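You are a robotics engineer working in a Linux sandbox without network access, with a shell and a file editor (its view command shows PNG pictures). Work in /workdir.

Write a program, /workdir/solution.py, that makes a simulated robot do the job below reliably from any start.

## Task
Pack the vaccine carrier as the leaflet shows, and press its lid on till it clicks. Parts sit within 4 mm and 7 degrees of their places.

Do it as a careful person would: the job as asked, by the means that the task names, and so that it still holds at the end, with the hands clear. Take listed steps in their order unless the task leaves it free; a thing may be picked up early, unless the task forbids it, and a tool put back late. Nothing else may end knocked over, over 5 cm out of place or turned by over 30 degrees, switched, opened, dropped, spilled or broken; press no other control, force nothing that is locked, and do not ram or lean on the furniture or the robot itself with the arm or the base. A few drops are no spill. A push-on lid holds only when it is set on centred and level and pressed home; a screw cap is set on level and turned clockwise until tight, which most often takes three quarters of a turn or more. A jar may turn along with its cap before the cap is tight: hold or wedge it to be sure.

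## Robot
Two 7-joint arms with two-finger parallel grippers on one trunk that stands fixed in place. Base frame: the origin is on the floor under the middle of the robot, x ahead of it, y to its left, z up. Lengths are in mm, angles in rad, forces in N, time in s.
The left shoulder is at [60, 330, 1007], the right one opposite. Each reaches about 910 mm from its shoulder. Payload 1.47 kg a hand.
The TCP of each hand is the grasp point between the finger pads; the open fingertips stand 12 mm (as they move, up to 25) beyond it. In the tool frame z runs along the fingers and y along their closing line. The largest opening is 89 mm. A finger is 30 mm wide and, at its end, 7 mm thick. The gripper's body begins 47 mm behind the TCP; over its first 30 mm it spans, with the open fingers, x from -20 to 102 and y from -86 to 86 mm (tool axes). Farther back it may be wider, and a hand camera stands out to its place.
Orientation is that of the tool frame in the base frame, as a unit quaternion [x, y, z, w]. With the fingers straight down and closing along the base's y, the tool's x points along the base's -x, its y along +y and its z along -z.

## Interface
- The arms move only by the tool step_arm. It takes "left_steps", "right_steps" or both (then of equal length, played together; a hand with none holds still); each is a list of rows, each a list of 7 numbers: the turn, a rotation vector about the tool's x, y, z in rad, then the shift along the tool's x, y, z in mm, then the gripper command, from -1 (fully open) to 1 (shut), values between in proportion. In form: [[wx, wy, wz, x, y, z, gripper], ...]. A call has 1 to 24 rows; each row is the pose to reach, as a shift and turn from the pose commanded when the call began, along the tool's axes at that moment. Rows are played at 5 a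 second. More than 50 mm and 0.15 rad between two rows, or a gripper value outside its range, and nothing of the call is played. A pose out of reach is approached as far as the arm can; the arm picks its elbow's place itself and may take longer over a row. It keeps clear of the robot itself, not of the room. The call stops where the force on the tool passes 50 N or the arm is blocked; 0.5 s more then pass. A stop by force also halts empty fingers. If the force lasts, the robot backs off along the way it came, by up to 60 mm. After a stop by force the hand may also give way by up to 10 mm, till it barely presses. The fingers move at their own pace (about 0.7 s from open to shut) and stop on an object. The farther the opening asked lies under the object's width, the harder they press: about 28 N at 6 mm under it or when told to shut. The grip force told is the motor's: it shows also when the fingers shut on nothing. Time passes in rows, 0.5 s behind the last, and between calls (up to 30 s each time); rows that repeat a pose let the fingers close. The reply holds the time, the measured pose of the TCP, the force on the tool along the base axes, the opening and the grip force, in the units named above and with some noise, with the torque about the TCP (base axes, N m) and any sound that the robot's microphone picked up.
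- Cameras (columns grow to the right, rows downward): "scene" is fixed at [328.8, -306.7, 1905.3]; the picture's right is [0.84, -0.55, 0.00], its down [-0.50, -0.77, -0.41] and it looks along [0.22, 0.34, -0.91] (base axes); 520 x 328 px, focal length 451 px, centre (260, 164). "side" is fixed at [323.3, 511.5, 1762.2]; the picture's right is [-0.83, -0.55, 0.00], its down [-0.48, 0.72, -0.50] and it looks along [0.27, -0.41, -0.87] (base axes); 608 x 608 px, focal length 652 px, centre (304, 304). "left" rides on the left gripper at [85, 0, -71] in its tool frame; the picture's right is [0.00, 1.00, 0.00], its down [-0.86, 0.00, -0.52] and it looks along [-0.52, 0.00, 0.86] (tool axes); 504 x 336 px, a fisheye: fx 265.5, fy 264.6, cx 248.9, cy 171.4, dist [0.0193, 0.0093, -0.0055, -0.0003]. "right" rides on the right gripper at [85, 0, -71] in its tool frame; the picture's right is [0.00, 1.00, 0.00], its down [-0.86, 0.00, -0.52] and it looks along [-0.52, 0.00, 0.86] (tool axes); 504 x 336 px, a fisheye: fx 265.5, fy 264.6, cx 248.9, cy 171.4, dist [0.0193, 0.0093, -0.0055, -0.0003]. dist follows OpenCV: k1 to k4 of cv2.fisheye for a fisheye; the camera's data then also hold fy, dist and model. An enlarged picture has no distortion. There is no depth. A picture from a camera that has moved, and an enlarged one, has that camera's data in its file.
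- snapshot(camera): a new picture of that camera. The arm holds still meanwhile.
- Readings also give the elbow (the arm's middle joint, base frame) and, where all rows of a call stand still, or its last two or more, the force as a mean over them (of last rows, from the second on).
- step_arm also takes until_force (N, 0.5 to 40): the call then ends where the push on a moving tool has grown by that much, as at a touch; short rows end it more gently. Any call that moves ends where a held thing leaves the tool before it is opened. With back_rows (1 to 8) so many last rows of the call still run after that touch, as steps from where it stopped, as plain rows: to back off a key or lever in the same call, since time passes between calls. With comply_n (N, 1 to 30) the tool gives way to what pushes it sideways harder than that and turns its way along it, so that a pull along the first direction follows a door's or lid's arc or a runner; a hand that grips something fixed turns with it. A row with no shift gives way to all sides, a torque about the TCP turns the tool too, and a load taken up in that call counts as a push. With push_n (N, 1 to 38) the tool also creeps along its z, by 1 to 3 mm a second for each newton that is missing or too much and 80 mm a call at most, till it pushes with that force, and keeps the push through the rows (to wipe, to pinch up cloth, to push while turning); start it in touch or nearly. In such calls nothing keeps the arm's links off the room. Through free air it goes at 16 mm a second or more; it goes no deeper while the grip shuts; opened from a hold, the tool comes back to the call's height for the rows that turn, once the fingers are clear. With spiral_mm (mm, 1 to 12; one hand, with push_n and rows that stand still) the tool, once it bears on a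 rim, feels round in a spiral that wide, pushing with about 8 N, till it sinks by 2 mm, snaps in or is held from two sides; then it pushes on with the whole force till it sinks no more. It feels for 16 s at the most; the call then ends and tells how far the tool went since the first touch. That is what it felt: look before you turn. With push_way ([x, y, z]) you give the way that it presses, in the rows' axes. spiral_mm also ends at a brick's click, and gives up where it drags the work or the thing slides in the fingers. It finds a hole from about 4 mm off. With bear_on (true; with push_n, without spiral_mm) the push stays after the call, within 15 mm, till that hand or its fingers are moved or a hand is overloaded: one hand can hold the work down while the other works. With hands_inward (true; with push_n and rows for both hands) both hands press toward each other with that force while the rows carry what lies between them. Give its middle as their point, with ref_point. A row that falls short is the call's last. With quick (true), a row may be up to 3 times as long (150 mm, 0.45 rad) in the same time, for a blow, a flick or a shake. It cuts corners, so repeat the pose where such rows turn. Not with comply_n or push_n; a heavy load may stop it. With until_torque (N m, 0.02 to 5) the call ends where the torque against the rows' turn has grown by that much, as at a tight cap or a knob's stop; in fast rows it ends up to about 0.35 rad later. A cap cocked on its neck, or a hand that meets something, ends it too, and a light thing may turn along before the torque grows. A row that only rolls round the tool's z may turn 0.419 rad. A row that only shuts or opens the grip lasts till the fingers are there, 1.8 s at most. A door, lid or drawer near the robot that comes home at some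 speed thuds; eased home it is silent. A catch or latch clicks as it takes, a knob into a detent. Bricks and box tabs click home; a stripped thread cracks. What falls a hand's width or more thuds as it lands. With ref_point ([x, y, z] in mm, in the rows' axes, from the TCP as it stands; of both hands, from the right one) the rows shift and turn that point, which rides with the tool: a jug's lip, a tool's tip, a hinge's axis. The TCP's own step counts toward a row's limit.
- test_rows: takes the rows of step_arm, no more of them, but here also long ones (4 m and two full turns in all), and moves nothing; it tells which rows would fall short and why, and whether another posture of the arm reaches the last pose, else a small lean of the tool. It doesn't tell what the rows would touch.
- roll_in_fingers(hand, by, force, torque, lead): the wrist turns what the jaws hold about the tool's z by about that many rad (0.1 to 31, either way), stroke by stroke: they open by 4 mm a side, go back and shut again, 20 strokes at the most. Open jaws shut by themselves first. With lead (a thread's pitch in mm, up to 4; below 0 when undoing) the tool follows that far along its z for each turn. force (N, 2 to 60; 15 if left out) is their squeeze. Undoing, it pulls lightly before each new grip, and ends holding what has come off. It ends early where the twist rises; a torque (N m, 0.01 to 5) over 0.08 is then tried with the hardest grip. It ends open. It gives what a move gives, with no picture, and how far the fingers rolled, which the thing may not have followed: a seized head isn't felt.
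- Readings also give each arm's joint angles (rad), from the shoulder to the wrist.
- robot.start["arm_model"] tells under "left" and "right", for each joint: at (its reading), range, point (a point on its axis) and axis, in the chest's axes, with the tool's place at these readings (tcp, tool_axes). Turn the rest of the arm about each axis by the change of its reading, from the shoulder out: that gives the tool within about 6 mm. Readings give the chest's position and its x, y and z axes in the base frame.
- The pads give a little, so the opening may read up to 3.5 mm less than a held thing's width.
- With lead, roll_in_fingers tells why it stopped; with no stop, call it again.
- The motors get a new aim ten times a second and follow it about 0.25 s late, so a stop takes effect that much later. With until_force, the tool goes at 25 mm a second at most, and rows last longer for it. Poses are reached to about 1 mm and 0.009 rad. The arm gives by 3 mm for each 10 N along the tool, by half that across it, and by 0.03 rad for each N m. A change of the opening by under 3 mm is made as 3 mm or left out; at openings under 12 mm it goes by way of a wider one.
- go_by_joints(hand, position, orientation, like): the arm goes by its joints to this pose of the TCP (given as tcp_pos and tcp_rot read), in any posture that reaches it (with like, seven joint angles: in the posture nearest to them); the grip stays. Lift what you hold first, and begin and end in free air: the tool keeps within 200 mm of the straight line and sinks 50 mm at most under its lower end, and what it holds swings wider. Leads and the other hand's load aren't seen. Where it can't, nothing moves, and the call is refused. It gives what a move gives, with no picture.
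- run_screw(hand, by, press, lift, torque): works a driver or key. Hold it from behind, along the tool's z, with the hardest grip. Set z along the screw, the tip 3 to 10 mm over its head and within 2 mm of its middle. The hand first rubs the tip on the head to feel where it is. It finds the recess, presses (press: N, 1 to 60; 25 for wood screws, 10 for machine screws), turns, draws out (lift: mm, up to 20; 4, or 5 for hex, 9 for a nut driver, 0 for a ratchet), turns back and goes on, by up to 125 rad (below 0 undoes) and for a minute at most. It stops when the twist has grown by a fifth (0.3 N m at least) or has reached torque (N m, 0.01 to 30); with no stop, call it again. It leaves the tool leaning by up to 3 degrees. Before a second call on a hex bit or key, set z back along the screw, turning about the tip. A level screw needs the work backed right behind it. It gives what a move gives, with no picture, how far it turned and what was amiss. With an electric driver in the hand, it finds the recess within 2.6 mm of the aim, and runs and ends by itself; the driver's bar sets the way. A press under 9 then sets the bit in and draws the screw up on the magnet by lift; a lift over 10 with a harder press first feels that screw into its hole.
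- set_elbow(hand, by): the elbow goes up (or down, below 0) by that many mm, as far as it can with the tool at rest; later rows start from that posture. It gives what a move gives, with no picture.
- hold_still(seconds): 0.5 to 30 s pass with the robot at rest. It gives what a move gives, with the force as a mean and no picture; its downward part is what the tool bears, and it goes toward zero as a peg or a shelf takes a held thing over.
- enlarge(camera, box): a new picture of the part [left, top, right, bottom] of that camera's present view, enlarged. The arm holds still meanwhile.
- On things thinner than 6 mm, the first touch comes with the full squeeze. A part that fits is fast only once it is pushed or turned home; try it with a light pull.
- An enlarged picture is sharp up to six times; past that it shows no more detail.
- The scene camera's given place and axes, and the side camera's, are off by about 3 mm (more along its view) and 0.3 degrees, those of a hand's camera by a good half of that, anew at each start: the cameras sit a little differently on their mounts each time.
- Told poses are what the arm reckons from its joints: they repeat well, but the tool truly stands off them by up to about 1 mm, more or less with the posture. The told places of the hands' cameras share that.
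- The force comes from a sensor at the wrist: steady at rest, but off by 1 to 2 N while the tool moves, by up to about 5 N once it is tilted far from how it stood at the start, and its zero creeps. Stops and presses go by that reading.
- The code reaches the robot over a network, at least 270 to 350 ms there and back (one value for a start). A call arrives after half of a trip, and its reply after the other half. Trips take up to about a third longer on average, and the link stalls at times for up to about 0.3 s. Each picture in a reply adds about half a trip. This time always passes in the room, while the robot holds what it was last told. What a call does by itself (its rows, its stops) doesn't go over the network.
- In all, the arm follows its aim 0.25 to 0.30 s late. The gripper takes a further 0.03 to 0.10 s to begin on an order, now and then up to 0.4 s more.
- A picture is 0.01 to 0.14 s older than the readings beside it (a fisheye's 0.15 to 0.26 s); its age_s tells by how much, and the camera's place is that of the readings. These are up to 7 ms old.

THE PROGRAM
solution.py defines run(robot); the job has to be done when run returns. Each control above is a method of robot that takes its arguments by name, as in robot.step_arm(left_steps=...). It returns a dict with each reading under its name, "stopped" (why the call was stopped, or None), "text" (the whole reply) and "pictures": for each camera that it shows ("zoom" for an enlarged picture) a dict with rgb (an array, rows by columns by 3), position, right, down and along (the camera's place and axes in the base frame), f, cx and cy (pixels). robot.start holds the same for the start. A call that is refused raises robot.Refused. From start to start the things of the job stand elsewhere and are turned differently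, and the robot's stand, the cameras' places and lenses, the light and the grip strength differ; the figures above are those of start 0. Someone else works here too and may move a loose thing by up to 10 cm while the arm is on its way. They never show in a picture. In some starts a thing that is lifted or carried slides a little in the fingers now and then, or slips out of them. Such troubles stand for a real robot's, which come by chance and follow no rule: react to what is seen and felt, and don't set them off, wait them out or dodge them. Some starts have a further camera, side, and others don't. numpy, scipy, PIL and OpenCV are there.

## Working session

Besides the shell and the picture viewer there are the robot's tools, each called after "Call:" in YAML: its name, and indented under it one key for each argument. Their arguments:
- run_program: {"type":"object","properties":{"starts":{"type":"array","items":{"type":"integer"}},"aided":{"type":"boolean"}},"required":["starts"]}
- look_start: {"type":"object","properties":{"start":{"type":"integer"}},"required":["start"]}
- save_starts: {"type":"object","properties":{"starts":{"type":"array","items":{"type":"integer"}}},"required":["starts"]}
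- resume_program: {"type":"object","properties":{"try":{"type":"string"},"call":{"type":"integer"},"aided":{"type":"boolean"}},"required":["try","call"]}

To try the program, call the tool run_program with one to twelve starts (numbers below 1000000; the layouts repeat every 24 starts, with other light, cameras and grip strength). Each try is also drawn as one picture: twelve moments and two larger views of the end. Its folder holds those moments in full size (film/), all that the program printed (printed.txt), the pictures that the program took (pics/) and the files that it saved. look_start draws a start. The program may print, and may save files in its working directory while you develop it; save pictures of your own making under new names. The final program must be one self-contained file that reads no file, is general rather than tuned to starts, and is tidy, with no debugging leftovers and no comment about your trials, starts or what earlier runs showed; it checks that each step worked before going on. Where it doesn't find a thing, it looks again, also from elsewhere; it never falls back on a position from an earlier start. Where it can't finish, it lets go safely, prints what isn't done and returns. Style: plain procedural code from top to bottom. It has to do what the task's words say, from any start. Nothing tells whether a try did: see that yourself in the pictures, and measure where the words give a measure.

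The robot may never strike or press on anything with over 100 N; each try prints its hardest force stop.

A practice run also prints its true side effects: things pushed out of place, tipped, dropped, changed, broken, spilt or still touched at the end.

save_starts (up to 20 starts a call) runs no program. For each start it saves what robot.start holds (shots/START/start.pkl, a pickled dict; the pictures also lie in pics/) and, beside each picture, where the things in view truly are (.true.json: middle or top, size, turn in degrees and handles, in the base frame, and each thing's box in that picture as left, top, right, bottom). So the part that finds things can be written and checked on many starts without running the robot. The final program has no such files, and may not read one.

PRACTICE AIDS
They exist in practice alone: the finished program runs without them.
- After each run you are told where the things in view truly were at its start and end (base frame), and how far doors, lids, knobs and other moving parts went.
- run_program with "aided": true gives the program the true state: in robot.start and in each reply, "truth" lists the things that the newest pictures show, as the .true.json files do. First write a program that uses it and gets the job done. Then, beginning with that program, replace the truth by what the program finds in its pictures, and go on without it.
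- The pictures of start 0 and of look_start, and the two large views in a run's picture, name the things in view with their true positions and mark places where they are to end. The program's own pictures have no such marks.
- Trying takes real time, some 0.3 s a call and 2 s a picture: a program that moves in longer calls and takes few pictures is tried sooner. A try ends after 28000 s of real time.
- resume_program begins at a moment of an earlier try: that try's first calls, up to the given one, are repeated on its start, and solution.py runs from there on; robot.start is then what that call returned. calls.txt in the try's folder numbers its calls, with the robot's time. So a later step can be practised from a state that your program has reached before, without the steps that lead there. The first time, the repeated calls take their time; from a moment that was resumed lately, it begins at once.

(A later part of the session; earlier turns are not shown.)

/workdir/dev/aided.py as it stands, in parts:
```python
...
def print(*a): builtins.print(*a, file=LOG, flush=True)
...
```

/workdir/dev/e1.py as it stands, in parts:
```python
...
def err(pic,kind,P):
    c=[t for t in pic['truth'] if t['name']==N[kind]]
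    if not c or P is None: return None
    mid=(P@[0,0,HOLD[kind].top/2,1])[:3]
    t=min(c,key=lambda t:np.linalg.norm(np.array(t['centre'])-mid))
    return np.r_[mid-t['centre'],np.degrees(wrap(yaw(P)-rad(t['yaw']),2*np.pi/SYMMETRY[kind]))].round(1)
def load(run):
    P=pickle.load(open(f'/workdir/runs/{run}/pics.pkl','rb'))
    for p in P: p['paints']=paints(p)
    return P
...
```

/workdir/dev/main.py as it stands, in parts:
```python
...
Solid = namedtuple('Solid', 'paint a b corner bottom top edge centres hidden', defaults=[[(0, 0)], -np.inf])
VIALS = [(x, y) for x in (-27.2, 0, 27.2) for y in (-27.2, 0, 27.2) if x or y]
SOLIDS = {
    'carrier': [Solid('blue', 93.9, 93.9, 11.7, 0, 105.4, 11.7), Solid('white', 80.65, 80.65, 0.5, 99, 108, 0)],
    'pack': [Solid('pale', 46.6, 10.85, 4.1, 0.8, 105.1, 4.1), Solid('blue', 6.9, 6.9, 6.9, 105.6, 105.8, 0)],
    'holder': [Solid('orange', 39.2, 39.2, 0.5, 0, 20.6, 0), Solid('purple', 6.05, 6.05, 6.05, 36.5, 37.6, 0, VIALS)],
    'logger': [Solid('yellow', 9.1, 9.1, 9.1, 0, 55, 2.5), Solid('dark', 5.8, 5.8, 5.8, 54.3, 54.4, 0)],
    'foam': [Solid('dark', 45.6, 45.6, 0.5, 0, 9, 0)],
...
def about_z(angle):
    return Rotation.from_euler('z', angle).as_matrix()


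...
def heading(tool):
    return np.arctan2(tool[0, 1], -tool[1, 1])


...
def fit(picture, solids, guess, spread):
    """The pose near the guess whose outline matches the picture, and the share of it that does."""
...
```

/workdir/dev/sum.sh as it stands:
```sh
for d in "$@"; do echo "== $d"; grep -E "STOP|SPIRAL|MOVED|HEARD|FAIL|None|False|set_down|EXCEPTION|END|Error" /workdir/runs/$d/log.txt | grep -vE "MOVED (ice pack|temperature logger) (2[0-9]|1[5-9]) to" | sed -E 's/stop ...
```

Call:
run_program:
  starts: [0,2,4,5,6,8,9,10,11]
  aided: true

```text
start 0: the program ran to its end; ended at 460 s after 250 calls; force stops 0; side effects: none; picture: runs/012_start0/film.png
truly, at the start (base frame, mm): vaccine carrier middle [674.0, 57.0, 794.0], turned -117.0 degrees; ice pack middle [594.0, -188.0, 797.0], turned -89.0 degrees; ice pack middle [650.0, -187.0, 797.0], turned -89.0 degrees; ice pack middle [706.0, -187.0, 797.0], turned -89.0 degrees; ice pack middle [762.0, -186.0, 797.0], turned -89.0 degrees; vial holder middle [596.0, 428.0, 774.0], turned -92.0 degrees; temperature logger middle [593.0, 352.0, 771.0], turned -92.0 degrees; foam pad middle [590.0, 270.0, 756.0], turned -92.0 degrees; carrier lid middle [758.0, 342.0, 776.0], turned -92.0 degrees; green t-shirt middle [647.0, -413.0, 792.0], its own corners (two of the hem, then the upper outer ends) [[757.0, -388.0, 795.0], [754.0, -464.0, 789.0], [675.0, -480.0, 791.0], [678.0, -351.0, 792.0]], the middle of its top edge [759.0, -411.0, 791.0], 28% lying open; white kit tray middle [698.0, 344.0, 744.0], turned -92.0 degrees; folded green t-shirt middle [666.0, -410.0, 771.0], turned -89.0 degrees; folded green t-shirt middle [665.0, -419.0, 750.0], turned -91.0 degrees
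truly, at the end (base frame, mm): vaccine carrier middle [591.0, 55.0, 794.0], turned -90.0 degrees; ice pack middle [650.0, 54.0, 812.0], turned -90.0 degrees; ice pack middle [592.0, -5.0, 812.0], turned -180.0 degrees; ice pack middle [591.0, 114.0, 812.0], turned 180.0 degrees; ice pack middle [532.0, 54.0, 812.0], turned -90.0 degrees; vial holder middle [590.0, 55.0, 790.0], turned -90.0 degrees; temperature logger middle [590.0, 55.0, 809.0], turned -124.0 degrees; foam pad middle [592.0, 54.0, 852.0], turned 0.0 degrees; carrier lid middle [591.0, 55.0, 872.0], turned 90.0 degrees; green t-shirt middle [647.0, -413.0, 792.0], its own corners (two of the hem, then the upper outer ends) [[757.0, -388.0, 795.0], [754.0, -464.0, 789.0], [675.0, -480.0, 791.0], [678.0, -351.0, 792.0]], the middle of its top edge [759.0, -411.0, 791.0], 28% lying open; folded green t-shirt middle [666.0, -410.0, 771.0], turned -89.0 degrees; folded green t-shirt middle [665.0, -419.0, 750.0], turned -91.0 degrees; white kit tray middle [698.0, 344.0, 744.0], turned -92.0 degrees; ice pack rack middle [678.0, -187.0, 755.0], turned -89.0 degrees
The carrier is packed and its lid clicked home.

start 2: the program ran to its end; ended at 458 s after 244 calls; force stops 0; side effects: none; picture: runs/012_start2/film.png
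truly, at the start (base frame, mm): vaccine carrier middle [672.0, -22.0, 794.0], turned -87.0 degrees; ice pack middle [610.0, -219.0, 797.0], turned -117.0 degrees; ice pack middle [660.0, -244.0, 797.0], turned -117.0 degrees; ice pack middle [709.0, -270.0, 797.0], turned -117.0 degrees; ice pack middle [759.0, -295.0, 797.0], turned -117.0 degrees; vial holder middle [605.0, 328.0, 774.0], turned -88.0 degrees; temperature logger middle [608.0, 252.0, 771.0], turned -88.0 degrees; foam pad middle [611.0, 170.0, 756.0], turned -88.0 degrees; carrier lid middle [773.0, 254.0, 776.0], turned -88.0 degrees
truly, at the end (base frame, mm): vaccine carrier middle [592.0, -24.0, 794.0], turned -91.0 degrees; ice pack middle [653.0, -23.0, 812.0], turned -90.0 degrees; ice pack middle [590.0, -83.0, 812.0], turned 179.0 degrees; ice pack middle [594.0, 35.0, 812.0], turned 179.0 degrees; ice pack middle [532.0, -22.0, 812.0], turned -90.0 degrees; vial holder middle [592.0, -23.0, 790.0], turned -90.0 degrees; temperature logger middle [593.0, -23.0, 809.0], turned -98.0 degrees; foam pad middle [594.0, -23.0, 852.0], turned -90.0 degrees; carrier lid middle [592.0, -24.0, 872.0], turned -91.0 degrees; green t-shirt middle [647.0, -513.0, 792.0], its own corners (two of the hem, then the upper outer ends) [[757.0, -488.0, 795.0], [754.0, -564.0, 789.0], [675.0, -580.0, 791.0], [678.0, -451.0, 792.0]], the middle of its top edge [759.0, -511.0, 791.0], 28% lying open; folded green t-shirt middle [666.0, -510.0, 771.0], turned -89.0 degrees; folded green t-shirt middle [665.0, -519.0, 750.0], turned -91.0 degrees; ice pack rack middle [685.0, -257.0, 755.0], turned -117.0 degrees; white kit tray middle [713.0, 252.0, 744.0], turned -88.0 degrees
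The carrier is packed and its lid clicked home.

start 4: the program ran to its end; ended at 457 s after 241 calls; force stops 0; side effects: none; picture: runs/012_start4/film.png
truly, at the start (base frame, mm): vaccine carrier middle [724.0, 88.0, 794.0], turned -94.0 degrees; ice pack middle [611.0, -132.0, 797.0], turned -88.0 degrees; ice pack middle [667.0, -131.0, 797.0], turned -88.0 degrees; ice pack middle [723.0, -129.0, 797.0], turned -88.0 degrees; ice pack middle [779.0, -128.0, 797.0], turned -88.0 degrees; vial holder middle [595.0, 426.0, 774.0], turned -87.0 degrees; temperature logger middle [599.0, 350.0, 771.0], turned -87.0 degrees; foam pad middle [603.0, 268.0, 756.0], turned -87.0 degrees; carrier lid middle [764.0, 355.0, 776.0], turned -87.0 degrees; green t-shirt middle [647.0, -413.0, 792.0], its own corners (two of the hem, then the upper outer ends) [[757.0, -388.0, 795.0], [754.0, -464.0, 789.0], [675.0, -480.0, 791.0], [678.0, -351.0, 792.0]], the middle of its top edge [759.0, -411.0, 791.0], 28% lying open
truly, at the end (base frame, mm): vaccine carrier middle [592.0, 87.0, 794.0], turned -90.0 degrees; ice pack middle [651.0, 86.0, 812.0], turned -90.0 degrees; ice pack middle [590.0, 27.0, 812.0], turned -179.0 degrees; ice pack middle [591.0, 145.0, 812.0], turned 180.0 degrees; ice pack middle [532.0, 86.0, 812.0], turned -90.0 degrees; vial holder middle [594.0, 89.0, 790.0], turned -90.0 degrees; temperature logger middle [594.0, 89.0, 809.0], turned -112.0 degrees; foam pad middle [603.0, 268.0, 756.0], turned -87.0 degrees; carrier lid middle [764.0, 355.0, 776.0], turned -87.0 degrees; green t-shirt middle [647.0, -413.0, 792.0], its own corners (two of the hem, then the upper outer ends) [[757.0, -388.0, 795.0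], [754.0, -464.0, 789.0], [675.0, -480.0, 791.0], [678.0, -351.0, 792.0]], the middle of its top edge [759.0, -411.0, 791.0], 28% lying open; folded green t-shirt middle [666.0, -410.0, 771.0], turned -89.0 degrees; folded green t-shirt middle [665.0, -419.0, 750.0], turned -91.0 degrees; white kit tray middle [704.0, 351.0, 744.0], turned -87.0 degrees; ice pack rack middle [675.0, -130.0, 755.0], turned -88.0 degrees
Not done: temperature logger, foam pad, lid

start 5: the program ran to its end; ended at 478 s after 259 calls; force stops 0; side effects: none; picture: runs/012_start5/film.png
truly, at the start (base frame, mm): vaccine carrier middle [661.0, 27.0, 794.0], turned -96.0 degrees; ice pack middle [595.0, -224.0, 797.0], turned -72.0 degrees; ice pack middle [648.0, -207.0, 797.0], turned -72.0 degrees; ice pack middle [702.0, -190.0, 797.0], turned -72.0 degrees; ice pack middle [755.0, -172.0, 797.0], turned -72.0 degrees; vial holder middle [572.0, 374.0, 774.0], turned -80.0 degrees; temperature logger middle [618.0, 306.0, 771.0], turned 102.0 degrees; foam pad middle [599.0, 219.0, 756.0], turned -80.0 degrees; carrier lid middle [748.0, 324.0, 776.0], turned -80.0 degrees; ice pack rack middle [675.0, -198.0, 755.0], turned -72.0 degrees
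truly, at the end (base frame, mm): vaccine carrier middle [595.0, 26.0, 794.0], turned -90.0 degrees; ice pack middle [656.0, 27.0, 812.0], turned 90.0 degrees; ice pack middle [594.0, -33.0, 812.0], turned 1.0 degrees; ice pack middle [593.0, 86.0, 812.0], turned 0.0 degrees; ice pack middle [533.0, 26.0, 812.0], turned 90.0 degrees; vial holder middle [596.0, 26.0, 790.0], turned -90.0 degrees; temperature logger middle [596.0, 27.0, 809.0], turned 68.0 degrees; foam pad middle [595.0, 27.0, 852.0], turned -90.0 degrees; carrier lid middle [595.0, 26.0, 872.0], turned -89.0 degrees; green t-shirt middle [647.0, -463.0, 792.0], its own corners (two of the hem, then the upper outer ends) [[757.0, -438.0, 795.0], [754.0, -514.0, 789.0], [675.0, -530.0, 791.0], [678.0, -401.0, 792.0]], the middle of its top edge [759.0, -461.0, 791.0], 28% lying open; folded green t-shirt middle [666.0, -460.0, 771.0], turned -89.0 degrees; folded green t-shirt middle [665.0, -469.0, 750.0], turned -91.0 degrees; white kit tray middle [689.0, 314.0, 744.0], turned -80.0 degrees; ice pack rack middle [675.0, -198.0, 755.0], turned -72.0 degrees
The carrier is packed and its lid clicked home.

start 6: the program ran to its end; ended at 540 s after 281 calls; force stops 0; side effects: none; picture: runs/012_start6/film.png
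truly, at the start (base frame, mm): vaccine carrier middle [716.0, 80.0, 794.0], turned -81.0 degrees; ice pack middle [601.0, -185.0, 797.0], turned -85.0 degrees; ice pack middle [657.0, -180.0, 797.0], turned -85.0 degrees; ice pack middle [712.0, -176.0, 797.0], turned -85.0 degrees; ice pack middle [768.0, -172.0, 797.0], turned -85.0 degrees; vial holder middle [593.0, 435.0, 774.0], turned -91.0 degrees; temperature logger middle [633.0, 358.0, 771.0], turned 56.0 degrees; foam pad middle [590.0, 277.0, 756.0], turned -91.0 degrees; carrier lid middle [757.0, 352.0, 776.0], turned -91.0 degrees; white kit tray middle [697.0, 353.0, 744.0], turned -91.0 degrees; green t-shirt middle [647.0, -413.0, 792.0], its own corners (two of the hem, then the upper outer ends) [[757.0, -388.0, 795.0], [754.0, -464.0, 789.0], [675.0, -480.0, 791.0], [678.0, -351.0, 792.0]], the middle of its top edge [759.0, -411.0, 791.0], 28% lying open
truly, at the end (base frame, mm): vaccine carrier middle [594.0, 79.0, 794.0], turned -90.0 degrees; ice pack middle [653.0, 78.0, 812.0], turned -90.0 degrees; ice pack middle [594.0, 18.0, 812.0], turned -180.0 degrees; ice pack middle [594.0, 138.0, 812.0], turned -180.0 degrees; ice pack middle [535.0, 80.0, 812.0], turned -90.0 degrees; vial holder middle [594.0, 79.0, 790.0], turned -90.0 degrees; temperature logger middle [594.0, 79.0, 809.0], turned 33.0 degrees; foam pad middle [595.0, 78.0, 852.0], turned -90.0 degrees; carrier lid middle [594.0, 79.0, 872.0], turned 90.0 degrees; green t-shirt middle [647.0, -413.0, 792.0], its own corners (two of the hem, then the upper outer ends) [[757.0, -388.0, 795.0], [754.0, -464.0, 789.0], [675.0, -480.0, 791.0], [678.0, -351.0, 792.0]], the middle of its top edge [759.0, -411.0, 791.0],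 28% lying open; folded green t-shirt middle [666.0, -410.0, 771.0], turned -89.0 degrees; folded green t-shirt middle [665.0, -419.0, 750.0], turned -91.0 degrees; white kit tray middle [697.0, 353.0, 744.0], turned -91.0 degrees; ice pack rack middle [667.0, -180.0, 755.0], turned -86.0 degrees
The carrier is packed and its lid clicked home.

start 8: the program ran to its end; ended at 545 s after 287 calls; force stops 0; side effects: none; picture: runs/012_start8/film.png
truly, at the start (base frame, mm): vaccine carrier middle [726.0, 85.0, 794.0], turned -98.0 degrees; ice pack middle [618.0, -108.0, 797.0], turned -96.0 degrees; ice pack middle [674.0, -114.0, 797.0], turned -96.0 degrees; ice pack middle [730.0, -119.0, 797.0], turned -96.0 degrees; ice pack middle [785.0, -125.0, 797.0], turned -96.0 degrees; vial holder middle [590.0, 425.0, 774.0], turned -90.0 degrees; temperature logger middle [613.0, 357.0, 771.0], turned -7.0 degrees; foam pad middle [590.0, 267.0, 756.0], turned -90.0 degrees; carrier lid middle [755.0, 345.0, 776.0], turned -90.0 degrees; green t-shirt middle [647.0, -413.0, 792.0], its own corners (two of the hem, then the upper outer ends) [[757.0, -388.0, 795.0], [754.0, -464.0, 789.0], [675.0, -480.0, 791.0], [678.0, -351.0, 792.0]], the middle of its top edge [759.0, -411.0, 791.0], 28% lying open; folded green t-shirt middle [666.0, -410.0, 771.0], turned -89.0 degrees
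truly, at the end (base frame, mm): vaccine carrier middle [594.0, 83.0, 794.0], turned -91.0 degrees; ice pack middle [654.0, 82.0, 812.0], turned -91.0 degrees; ice pack middle [594.0, 23.0, 812.0], turned 179.0 degrees; ice pack middle [596.0, 143.0, 812.0], turned 179.0 degrees; ice pack middle [535.0, 82.0, 812.0], turned -91.0 degrees; vial holder middle [595.0, 82.0, 790.0], turned -91.0 degrees; temperature logger middle [596.0, 82.0, 809.0], turned -16.0 degrees; foam pad middle [597.0, 83.0, 852.0], turned -91.0 degrees; carrier lid middle [594.0, 83.0, 872.0], turned 89.0 degrees; green t-shirt middle [647.0, -413.0, 792.0], its own corners (two of the hem, then the upper outer ends) [[757.0, -388.0, 795.0], [754.0, -464.0, 789.0], [675.0, -480.0, 791.0], [678.0, -351.0, 792.0]], the middle of its top edge [759.0, -411.0, 791.0], 28% lying open; folded green t-shirt middle [666.0, -410.0, 771.0], turned -89.0 degrees; folded green t-shirt middle [665.0, -419.0, 750.0], turned -91.0 degrees; white kit tray middle [695.0, 345.0, 744.0], turned -90.0 degrees
The carrier is packed and its lid clicked home.

start 9: the program ran to its end; ended at 463 s after 243 calls; force stops 0; side effects: none; picture: runs/012_start9/film.png
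truly, at the start (base frame, mm): vaccine carrier middle [686.0, -64.0, 794.0], turned -92.0 degrees; ice pack middle [600.0, -257.0, 797.0], turned -93.0 degrees; ice pack middle [656.0, -260.0, 797.0], turned -93.0 degrees; ice pack middle [712.0, -263.0, 797.0], turned -93.0 degrees; ice pack middle [768.0, -266.0, 797.0], turned -93.0 degrees; vial holder middle [614.0, 328.0, 774.0], turned -95.0 degrees; temperature logger middle [608.0, 252.0, 771.0], turned -95.0 degrees; foam pad middle [601.0, 170.0, 756.0], turned -95.0 degrees; carrier lid middle [772.0, 234.0, 776.0], turned -95.0 degrees; white kit tray middle [712.0, 239.0, 744.0], turned -95.0 degrees
truly, at the end (base frame, mm): vaccine carrier middle [593.0, -65.0, 794.0], turned -90.0 degrees; ice pack middle [652.0, -66.0, 812.0], turned -90.0 degrees; ice pack middle [593.0, -126.0, 812.0], turned 180.0 degrees; ice pack middle [592.0, -4.0, 812.0], turned 180.0 degrees; ice pack middle [534.0, -65.0, 812.0], turned -90.0 degrees; vial holder middle [593.0, -64.0, 790.0], turned -90.0 degrees; temperature logger middle [593.0, -64.0, 809.0], turned -112.0 degrees; foam pad middle [594.0, -65.0, 852.0], turned 0.0 degrees; carrier lid middle [593.0, -65.0, 872.0], turned -90.0 degrees; green t-shirt middle [647.0, -513.0, 792.0], its own corners (two of the hem, then the upper outer ends) [[758.0, -488.0, 795.0], [754.0, -564.0, 789.0], [675.0, -580.0, 791.0], [678.0, -451.0, 792.0]], the middle of its top edge [759.0, -511.0, 791.0], 28% lying open; folded green t-shirt middle [666.0, -510.0, 771.0], turned -89.0 degrees; folded green t-shirt middle [665.0, -518.0, 750.0], turned -91.0 degrees; ice pack rack middle [684.0, -262.0, 755.0], turned -93.0 degrees; white kit tray middle [712.0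, 239.0, 744.0], turned -95.0 degrees
The carrier is packed and its lid clicked home.

start 10: the program ran to its end; ended at 504 s after 263 calls; force stops 0; side effects: none; picture: runs/012_start10/film.png
truly, at the start (base frame, mm): vaccine carrier middle [715.0, 91.0, 794.0], turned -90.0 degrees; ice pack middle [616.0, -137.0, 797.0], turned -117.0 degrees; ice pack middle [666.0, -162.0, 797.0], turned -117.0 degrees; ice pack middle [716.0, -187.0, 797.0], turned -117.0 degrees; ice pack middle [766.0, -212.0, 797.0], turned -117.0 degrees; vial holder middle [596.0, 424.0, 774.0], turned -88.0 degrees; temperature logger middle [584.0, 338.0, 771.0], turned -148.0 degrees; foam pad middle [601.0, 267.0, 756.0], turned -88.0 degrees; carrier lid middle [764.0, 350.0, 776.0], turned -88.0 degrees; green t-shirt middle [647.0, -413.0, 792.0], its own corners (two of the hem, then the upper outer ends) [[757.0, -388.0, 795.0], [754.0, -464.0, 789.0], [675.0, -480.0, 791.0], [678.0, -351.0, 792.0]], the middle of its top edge [759.0, -411.0, 791.0], 28% lying open; folded green t-shirt middle [666.0, -410.0, 771.0], turned -89.0 degrees; folded green t-shirt middle [665.0, -419.0, 750.0], turned -91.0 degrees; white kit tray middle [704.0, 348.0, 744.0], turned -88.0 degrees
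truly, at the end (base frame, mm): vaccine carrier middle [594.0, 91.0, 794.0], turned -90.0 degrees; ice pack middle [656.0, 89.0, 812.0], turned -91.0 degrees; ice pack middle [594.0, 32.0, 812.0], turned 180.0 degrees; ice pack middle [593.0, 150.0, 812.0], turned 180.0 degrees; ice pack middle [535.0, 92.0, 812.0], turned -91.0 degrees; vial holder middle [595.0, 91.0, 790.0], turned -90.0 degrees; temperature logger middle [596.0, 92.0, 809.0], turned -172.0 degrees; foam pad middle [596.0, 91.0, 852.0], turned -91.0 degrees; carrier lid middle [594.0, 91.0, 872.0], turned 90.0 degrees; green t-shirt middle [647.0, -413.0, 792.0], its own corners (two of the hem, then the upper outer ends) [[757.0, -388.0, 795.0], [754.0, -464.0, 789.0], [675.0, -480.0, 791.0], [678.0, -351.0, 792.0]], the middle of its top edge [759.0, -411.0, 791.0], 28% lying open; folded green t-shirt middle [666.0, -410.0, 771.0], turned -89.0 degrees; folded green t-shirt middle [665.0, -419.0, 750.0], turned -91.0 degrees; white kit tray middle [704.0, 348.0, 744.0], turned -88.0 degrees; ice pack rack middle [690.0, -174.0, 755.0], turned -117.0 degrees
The carrier is packed and its lid clicked home.

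start 11: the program ran to its end; ended at 439 s after 242 calls; force stops 0; side effects: none; picture: runs/012_start11/film.png
truly, at the start (base frame, mm): vaccine carrier middle [657.0, -33.0, 794.0], turned -102.0 degrees; ice pack middle [603.0, -236.0, 797.0], turned -103.0 degrees; ice pack middle [658.0, -249.0, 797.0], turned -103.0 degrees; ice pack middle [712.0, -261.0, 797.0], turned -103.0 degrees; ice pack middle [767.0, -274.0, 797.0], turned -103.0 degrees; vial holder middle [587.0, 334.0, 774.0], turned -86.0 degrees; temperature logger middle [610.0, 254.0, 771.0], turned 48.0 degrees; foam pad middle [597.0, 176.0, 756.0], turned -86.0 degrees; carrier lid middle [757.0, 264.0, 776.0], turned -86.0 degrees; ice pack rack middle [685.0, -255.0, 755.0], turned -103.0 degrees
truly, at the end (base frame, mm): vaccine carrier middle [592.0, -36.0, 794.0], turned -90.0 degrees; ice pack middle [652.0, -35.0, 812.0], turned -91.0 degrees; ice pack middle [594.0, -97.0, 812.0], turned -180.0 degrees; ice pack middle [591.0, 23.0, 812.0], turned 180.0 degrees; ice pack middle [532.0, -37.0, 812.0], turned -90.0 degrees; vial holder middle [593.0, -37.0, 790.0], turned -90.0 degrees; temperature logger middle [593.0, -36.0, 809.0], turned 26.0 degrees; foam pad middle [594.0, -38.0, 852.0], turned -90.0 degrees; carrier lid middle [592.0, -36.0, 872.0], turned -90.0 degrees; green t-shirt middle [647.0, -513.0, 792.0], its own corners (two of the hem, then the upper outer ends) [[757.0, -488.0, 795.0], [754.0, -564.0, 789.0], [675.0, -580.0, 791.0], [678.0, -451.0, 792.0]], the middle of its top edge [759.0, -511.0, 791.0], 28% lying open; folded green t-shirt middle [666.0, -510.0, 771.0], turned -89.0 degrees; folded green t-shirt middle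 [665.0, -519.0, 750.0], turned -91.0 degrees; ice pack rack middle [685.0, -255.0, 755.0], turned -103.0 degrees; white kit tray middle [697.0, 260.0, 744.0], turned -86.0 degrees
The carrier is packed and its lid clicked home.
```

```bash
cd /workdir && cp dev/main.py dev/main_v2.py; for s in 0 2 4 5 6 8 9 10 11; do sh dev/sum.sh 012_start$s | grep -vE "HEARD snap|END|touch" | cut -c1-150 | head -14; done; sed -n '/> fit_part logger/,$p' runs/012_start4/log.txt | grep -E "inspect|insert|search" | cut -c1-160 | sed -E 's/ +/ /g' | head -12
```

```text
== 012_start0
== 012_start2
== 012_start4
[176 t=349] MOVED vial holder 4 to [594.0, 87.0, 790.0] -90.0 0
[209 t=404] < inspect False rel [-1.0, -0.5, 9.8] yaw 0.1 tilt 0.0
[219 t=423] < grasp None
[240 t=455] < fit_part FAILED
== 012_start5
[35 t=74] > set_down right pack
[39 t=81] < set_down 
== 012_start6
[222 t=428] < grasp None
== 012_start8
[153 t=302] MOVED vial holder 30 to [589.0, 424.0, 774.0] -91.0 0
[153 t=302] STOP stopped in row 8 (left hand): the held thing left the tool; the commanded pose is now the [([588.7, 423.3, 935.2], [0.0, -0.1, 0.5])]
[153 t=302] HEARD thud
[153 t=302] < insert False rel [-6.5, 339.1, 110.5] yaw 0.2 tilt 0.1
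[158 t=308] match inspect holder q 0.00 FAIL [591.1, 84.1, 758.7] yaw -90.8 tilt 0.0 ERR [2.1, -339.9, 14.7] yaw 0.2 ttilt 0
[162 t=312] match inspect holder q 0.00 FAIL [590.0, 84.2, 758.6] yaw -90.7 tilt 0.0 ERR [1.0, -339.8, 14.6] yaw 0.3 ttilt 0
[166 t=316] match inspect holder q 0.02 FAIL [584.2, 94.0, 855.6] yaw -99.7 tilt 0.0 ERR [-4.8, -330.0, 111.6] yaw -8.7 ttilt 0
[166 t=316] < inspect None
[257 t=480] MOVED carrier lid 72 to [684.0, 336.0, 776.0] -91.0 0
[258 t=480] match grasp lid q 0.22 FAIL [731.0, 333.5, 743.9] yaw 89.0 tilt 0.0 ERR [47.0, -2.5, -0.1] yaw 0.0 ttilt 0
[258 t=480] < grasp None
== 012_start9
== 012_start10
[206 t=392] > set_down left foam
[210 t=401] < set_down 
== 012_start11
[184 t=361] search logger 1 [598.2, 350.1, 744.4] yaw 0.2 tilt 0.0 ERR [-0.8, 0.1, 0.9] yaw -2.8 ttilt 0;
[193 t=380] > insert left logger
[203 t=396] < insert True rel [0.5, 0.1, 18.0] yaw 0.2 tilt 0.1
[206 t=401] > inspect left logger
[209 t=404] match inspect logger q 1.00 [593.3, 88.7, 791.1] yaw -90.1 tilt 0.0 ERR [0.3, -0.3, 9.6] yaw 6.9 ttilt 0
[209 t=404] < inspect False rel [-1.0, -0.5, 9.8] yaw 0.1 tilt 0.0
[223 t=430] search logger 0
[225 t=432] search logger 0
[227 t=435] search logger 0
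[229 t=438] search logger 1 [580.9, 79.0, 744.2] yaw 0.1 tilt 0.0 ERR [-13.1, -10.0, -37.3] yaw 7.1 ttilt 0;
[231 t=441] search logger 0
[234 t=447] search logger 0
```

```bash
cd /workdir && cat > dev/rel.sh <<'E'
for d in "$@"; do echo -n "$d: "; grep -E "< inspect (True|False)" /workdir/runs/$d/log.txt | sed -E 's/.*rel \[(.*), (.*), (.*)\] yaw (.*) tilt.*/(\1 \2 \3)/' | tr '\n' ' '; echo; done
E
sh dev/rel.sh $(ls runs | grep -E "^012"); sed -n '/^\[17[0-9] /p' runs/012_start4/log.txt | cut -c1-170 | sed -E 's/ +/ /g' | head -9;  sed -n '/^\[22[0-2] /p' runs/012_start6/log.txt | cut -c1-170| sed -E 's/ +/ /g'; sed -n '/^\[20[0-6] /p' runs/012_start10/log.txt | cut -c1-170| sed -E 's/ +/ /g'
```

```text
012_start0: (-1.3 0.6 1.1) (1.0 -0.4 1.0) (0.2 0.8 1.6) (0.8 0.8 2.1) (0.5 -0.1 0.0) (-0.8 -1.1 2.9) (1.3 0.5 0.0) (1.1 1.8 0.5) 
012_start10: (-1.4 -1.4 1.2) (0.3 1.0 1.9) (1.4 1.0 2.6) (-1.1 0.8 2.0) (-0.6 1.1 0.1) (-0.5 0.3 2.2) (0.4 1.4 0.0) (1.1 1.9 1.4) 
012_start11: (0.1 -0.3 1.0) (0.4 -0.8 1.7) (1.1 0.3 0.3) (1.3 -0.2 0.7) (0.5 1.4 0.3) (-0.5 -0.2 2.2) (1.7 2.6 0.0) (2.2 1.6 0.7) 
012_start2: (0.6 -1.1 1.3) (-1.2 0.5 1.8) (-1.4 0.6 1.1) (-0.5 -0.1 0.9) (-0.5 1.1 0.6) (0.3 -0.7 2.5) (-0.8 1.8 0.0) (1.0 1.6 0.6) 
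012_start4: (-0.7 0.4 0.7) (-1.0 0.6 0.9) (0.6 1.5 2.2) (1.2 0.3 1.2) (-0.4 2.0 0.3) (-1.0 -0.5 9.8) 
012_start5: (-0.6 -2.2 1.5) (-1.0 0.1 1.4) (0.6 0.3 1.4) (1.1 -0.8 1.0) (0.7 1.3 -0.3) (0.1 0.6 2.2) (0.1 1.6 0.0) (2.1 3.0 0.3) 
012_start6: (-0.9 0.9 1.0) (-0.3 0.1 1.4) (-0.6 0.6 0.6) (-1.4 0.1 0.8) (-0.1 -0.3 -0.9) (-0.4 0.2 1.9) (0.6 1.1 0.0) (2.5 2.3 -0.3) 
012_start8: (0.5 0.3 1.6) (0.5 0.8 1.4) (-1.2 -0.0 0.6) (1.4 0.1 0.8) (0.5 1.4 0.0) (-0.6 0.0 2.6) (0.1 2.8 0.0) (1.2 2.7 0.4) 
012_start9: (-1.1 0.2 0.6) (0.9 -0.8 1.4) (0.9 0.2 0.7) (0.3 0.8 0.8) (-0.1 0.6 0.3) (-0.4 -0.7 2.3) (-0.2 1.7 0.0) (0.9 1.1 0.8) 
[171 t=337] match in_hand holder q 0.64 [592.7, 87.0, 850.3] yaw -0.3 tilt 0.3 ERR [-0.4, 0.0, 1.3] yaw -0.3 ttilt 0
[171 t=337] in_hand change [0.1, 0.1, 0.4] yaw -0.1 tilt 0.1 depth 19.1 w 28.1 gf 22.6
[172 t=337] match carrier_stays carrier q 0.74 [592.5, 87.1, 739.6] yaw -90.2 tilt 0.0 ERR [0.5, 0.1, -0.4] yaw -0.2 ttilt 0
[175 t=348] STOP stopped in row 24 (left hand): the force on the tool changed by as much as was asked; the [([592.1, 87.2, 830.5], [-0.3, -0.4, 0.1])]
[175 t=348] < insert True rel [1.0, 0.4, 4.9] yaw 0.0 tilt 0.5
[176 t=349] MOVED vial holder 4 to [594.0, 87.0, 790.0] -90.0 0
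[178 t=353] > inspect left holder
[222 t=428] match grasp foam q 0.67 [582.8, 266.2, 752.6] yaw 88.7 tilt 0.0 ERR [-6.2, -10.8, 8.6] yaw -0.3 ttilt 0
[222 t=428] < grasp None
[200 t=384] match grasp foam q 0.78 [603.1, 264.2, 752.5] yaw 1.7 tilt 0.0 ERR [2.1, -2.8, 8.5] yaw -0.3 ttilt 0
[203 t=388] match grasp foam q 0.66 [602.9, 263.8, 751.6] yaw 1.7 tilt 0.0 ERR [1.9, -3.2, 7.6] yaw -0.3 ttilt 0
[204 t=390] < grasp [602.9, 263.8, 751.6] yaw 1.7 tilt 0.0
[206 t=392] match in_hand foam q 0.67 [599.5, 263.8, 772.3] yaw 1.6 tilt 0.1 ERR [-1.4, -0.2, -1.7] yaw -0.4 ttilt 0
[206 t=392] in_hand change [-3.2, 0.4, -9.1] yaw -0.1 tilt 0.1 depth 2.0 w 12.9 gf 25.6
[206 t=392] > set_down left foam
```

```bash
cd /workdir && cat > dev/stats.py <<'E'
import sys,glob,collections
from e1 import *
S=collections.defaultdict(list)
for d in sorted(sum((glob.glob(f'/workdir/runs/{a}_*') for a in sys.argv[1:]),[])):
    for p in pickle.load(open(d+'/pics.pkl','rb')):
        for f in p['fits']:
            if 'pose' in f and f['kind']!='fingers' and f['share']>0.3:
                k='foam' if f['kind']=='knob' else f['kind']; e=err(p,k,f['pose'])
                if e is not None and abs(e[:3]).max()<15: S[f['who'],f['kind']].append([*(about_z(-heading(p['tcp']))@e[:3]),e[3]*(k!='logger'),f['share']])
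for k,v in sorted(S.items()):
    v=np.array(v); print('%-14s %-8s n%3d'%(*k,len(v)),'med',np.median(v[:,:4],0).round(1),'sd',v[:,:4].std(0).round(1),'max',abs(v[:,:3]).max(0).round(1),'q min %.2f med %.2f'%(v[:,4].min(),np.median(v[:,4])))
E
cd dev && python stats.py 012
```

```text
carrier_stays  carrier  n124 med [ 0.5  0.1 -0.7  0.1] sd [0.7 1.1 0.4 0.3] max [2.  3.9 1.7] q min 0.48 med 0.71
grasp          carrier  n 18 med [ 0.6 -0.8 -0.2 -0.1] sd [0.6 1.1 0.6 0.3] max [1.8 2.2 0.9] q min 0.49 med 0.62
grasp          foam     n 20 med [-0.6 -0.4  0.4 -0.2] sd [2.7 2.5 3.5 0.2] max [10.9 10.   8.7] q min 0.63 med 0.70
grasp          holder   n 20 med [-1.3 -0.2  0.2 -0. ] sd [0.4 0.7 0.4 0.2] max [2.1 1.5 0.7] q min 0.57 med 0.69
grasp          lid      n 16 med [-1.2  0.2  0.3 -0.1] sd [0.6 0.3 0.5 0.2] max [1.6 0.8 1.1] q min 0.79 med 0.89
grasp          logger   n 20 med [ 0.4 -0.   1.7  0. ] sd [0.9 0.6 1.  0. ] max [3.4 1.4 5.5] q min 0.47 med 0.72
grasp          pack     n 78 med [ 0.4 -0.1 -0.5 -0.1] sd [0.5 0.6 0.5 0.4] max [1.5 1.7 1.8] q min 0.61 med 0.93
in_hand        foam     n  9 med [-1.6  0.  -1.7 -0.4] sd [0.5 0.6 0.9 0.2] max [2.2 1.2 3. ] q min 0.67 med 0.71
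in_hand        holder   n 28 med [-1.2 -0.   0.4  0.1] sd [0.6 0.5 0.4 0.3] max [2.4 1.4 1.3] q min 0.62 med 0.63
in_hand        lid      n 24 med [-0.4  0.   0.3 -0.1] sd [0.6 0.6 0.5 0.3] max [1.8 1.1 1.1] q min 0.72 med 0.77
in_hand        logger   n 27 med [ 0.2 -0.   0.6  0. ] sd [0.5 0.8 0.5 0. ] max [1.3 2.  1.6] q min 0.51 med 0.63
in_hand        pack     n109 med [ 0.3 -0.2 -1.   0. ] sd [0.5 0.6 0.6 0.3] max [1.6 1.9 2.5] q min 0.51 med 0.74
inspect        holder   n  9 med [-0.2  0.1 -0.7 -0.3] sd [0.6 0.6 0.6 0.3] max [1.4 1.5 1.9] q min 0.52 med 0.57
inspect        knob     n  8 med [-0.5  0.  -0.8 -0.3] sd [0.5 0.4 0.4 0.3] max [0.7 0.7 1.5] q min 0.72 med 0.90
inspect        lid      n  8 med [-0.1  0.3 -0.1 -0.2] sd [0.7 0.7 0.5 0.3] max [1.5 1.6 1.2] q min 0.94 med 0.95
inspect        logger   n  9 med [-0.2 -0.3  2.3  0. ] sd [0.6 0.4 2.4 0. ] max [1.4 1.1 9.6] q min 1.00 med 1.00
inspect        pack     n 36 med [-0.5 -0.3  0.5 -0.1] sd [0.7 1.  0.7 0.3] max [1.4 2.4 2. ] q min 0.64 med 0.66
view_carrier   carrier  n 87 med [-0.3  0.  -0.7  0.1] sd [0.7 0.8 0.4 0.3] max [2.  2.5 1.8] q min 0.88 med 0.96
```

```bash
cd /workdir && cat > dev/tune.py <<'E'
import sys,glob,collections
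from e1 import *
D=collections.defaultdict(list)
for d in sorted(glob.glob('/workdir/runs/012_*')):
    for p in pickle.load(open(d+'/pics.pkl','rb')):
        for f in p['fits']:
            if 'pose' in f and f['kind'] in('holder','foam') and f['share']>0.45:
                e=err(p,f['kind'],f['pose'])
                if abs(e[:3]).max()<4: D[f['kind'],f['who']].append((p,f))
def ev(kind,make):
    out=''
    for who in ('grasp','in_hand','inspect'):
        v=[]
        for p,f in D[kind,who][:18]:
            P,q=fit(p,make(Solid(*f['solids'][0])),f['pose'],f['spread']); e=err(p,kind,P); v.append([*(about_z(-heading(p['tcp']))@e[:3]),q])
        if v: out+=f' {who} {np.mean(v,0).round(2)}'
    return out
H=SOLIDS['holder']
for a,b,t,vz,vr in ((39.2,0,20.6,37.6,27.2),(38.7,0,20.6,37.6,27.2),(39.2,2,20.6,37.6,27.2),(39.2,0,22,37.6,27.2),(39.2,0,20.6,39.5,27.2),(38.7,0,22,39.5,27)):
    print('holder',a,b,t,vz,vr,ev('holder',lambda s:[H[0]._replace(a=a,b=a,bottom=b,top=t),H[1]._replace(bottom=vz-1.1,top=vz,centres=np.array(VIALS)*vr/27.2)]))
for a,b,t,k in ((45.6,0,9,1),(45.2,0,9,1),(45,0,10,1),(45.6,1,9,1),(45,0,10,0.99)):
    print('foam',a,b,t,k,ev('foam',lambda s:[s._replace(a=a,b=s.b*a/45.6*(k if s.b<40 else 1),bottom=b,top=t)]))
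E
cd dev && python tune.py
```

```text
holder 39.2 0 20.6 37.6 27.2  grasp [-1.25 -0.19  0.11  0.71] in_hand [-0.83  0.23  0.25  0.63] inspect [-0.38  0.06 -1.69  0.57]
holder 38.7 0 20.6 37.6 27.2  grasp [-0.4  -0.2   1.48  0.67] in_hand [-0.    0.22  1.49  0.6 ] inspect [-0.41  0.05 -1.46  0.55]
holder 39.2 2 20.6 37.6 27.2  grasp [-0.9  -0.2   0.34  0.71] in_hand [-0.49  0.22  0.28  0.63] inspect [-0.38  0.06 -1.69  0.57]
holder 39.2 0 22 37.6 27.2  grasp [-1.51 -0.19 -0.46  0.69] in_hand [-1.18  0.22 -0.51  0.63] inspect [-0.34  0.06 -1.94  0.58]
holder 39.2 0 20.6 39.5 27.2  grasp [-1.13 -0.19 -1.33  0.6 ] in_hand [-0.64  0.21 -0.34  0.57] inspect [-0.4   0.03 -3.09  0.57]
holder 38.7 0 22 39.5 27  grasp [-0.6  -0.19 -0.64  0.66] in_hand [-0.15  0.22 -0.07  0.57] inspect [-0.43  0.04 -1.4   0.57]
foam 45.6 0 9 1  grasp [-0.74 -0.26  0.26  0.72] in_hand [-1.61 -0.13 -1.74  0.72]
foam 45.2 0 9 1  grasp [-0.02 -0.28  1.24  0.72] in_hand [-0.89 -0.13 -0.84  0.72]
foam 45 0 10 1  grasp [ 0.01 -0.28  0.66  0.72] in_hand [-0.89 -0.13 -1.36  0.73]
foam 45.6 1 9 1  grasp [-0.41 -0.26  0.25  0.7 ] in_hand [-1.3  -0.13 -1.79  0.71]
foam 45 0 10 0.99  grasp [ 0.01 -0.28  0.66  0.72] in_hand [-0.54 -0.13 -0.39  0.75]
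```

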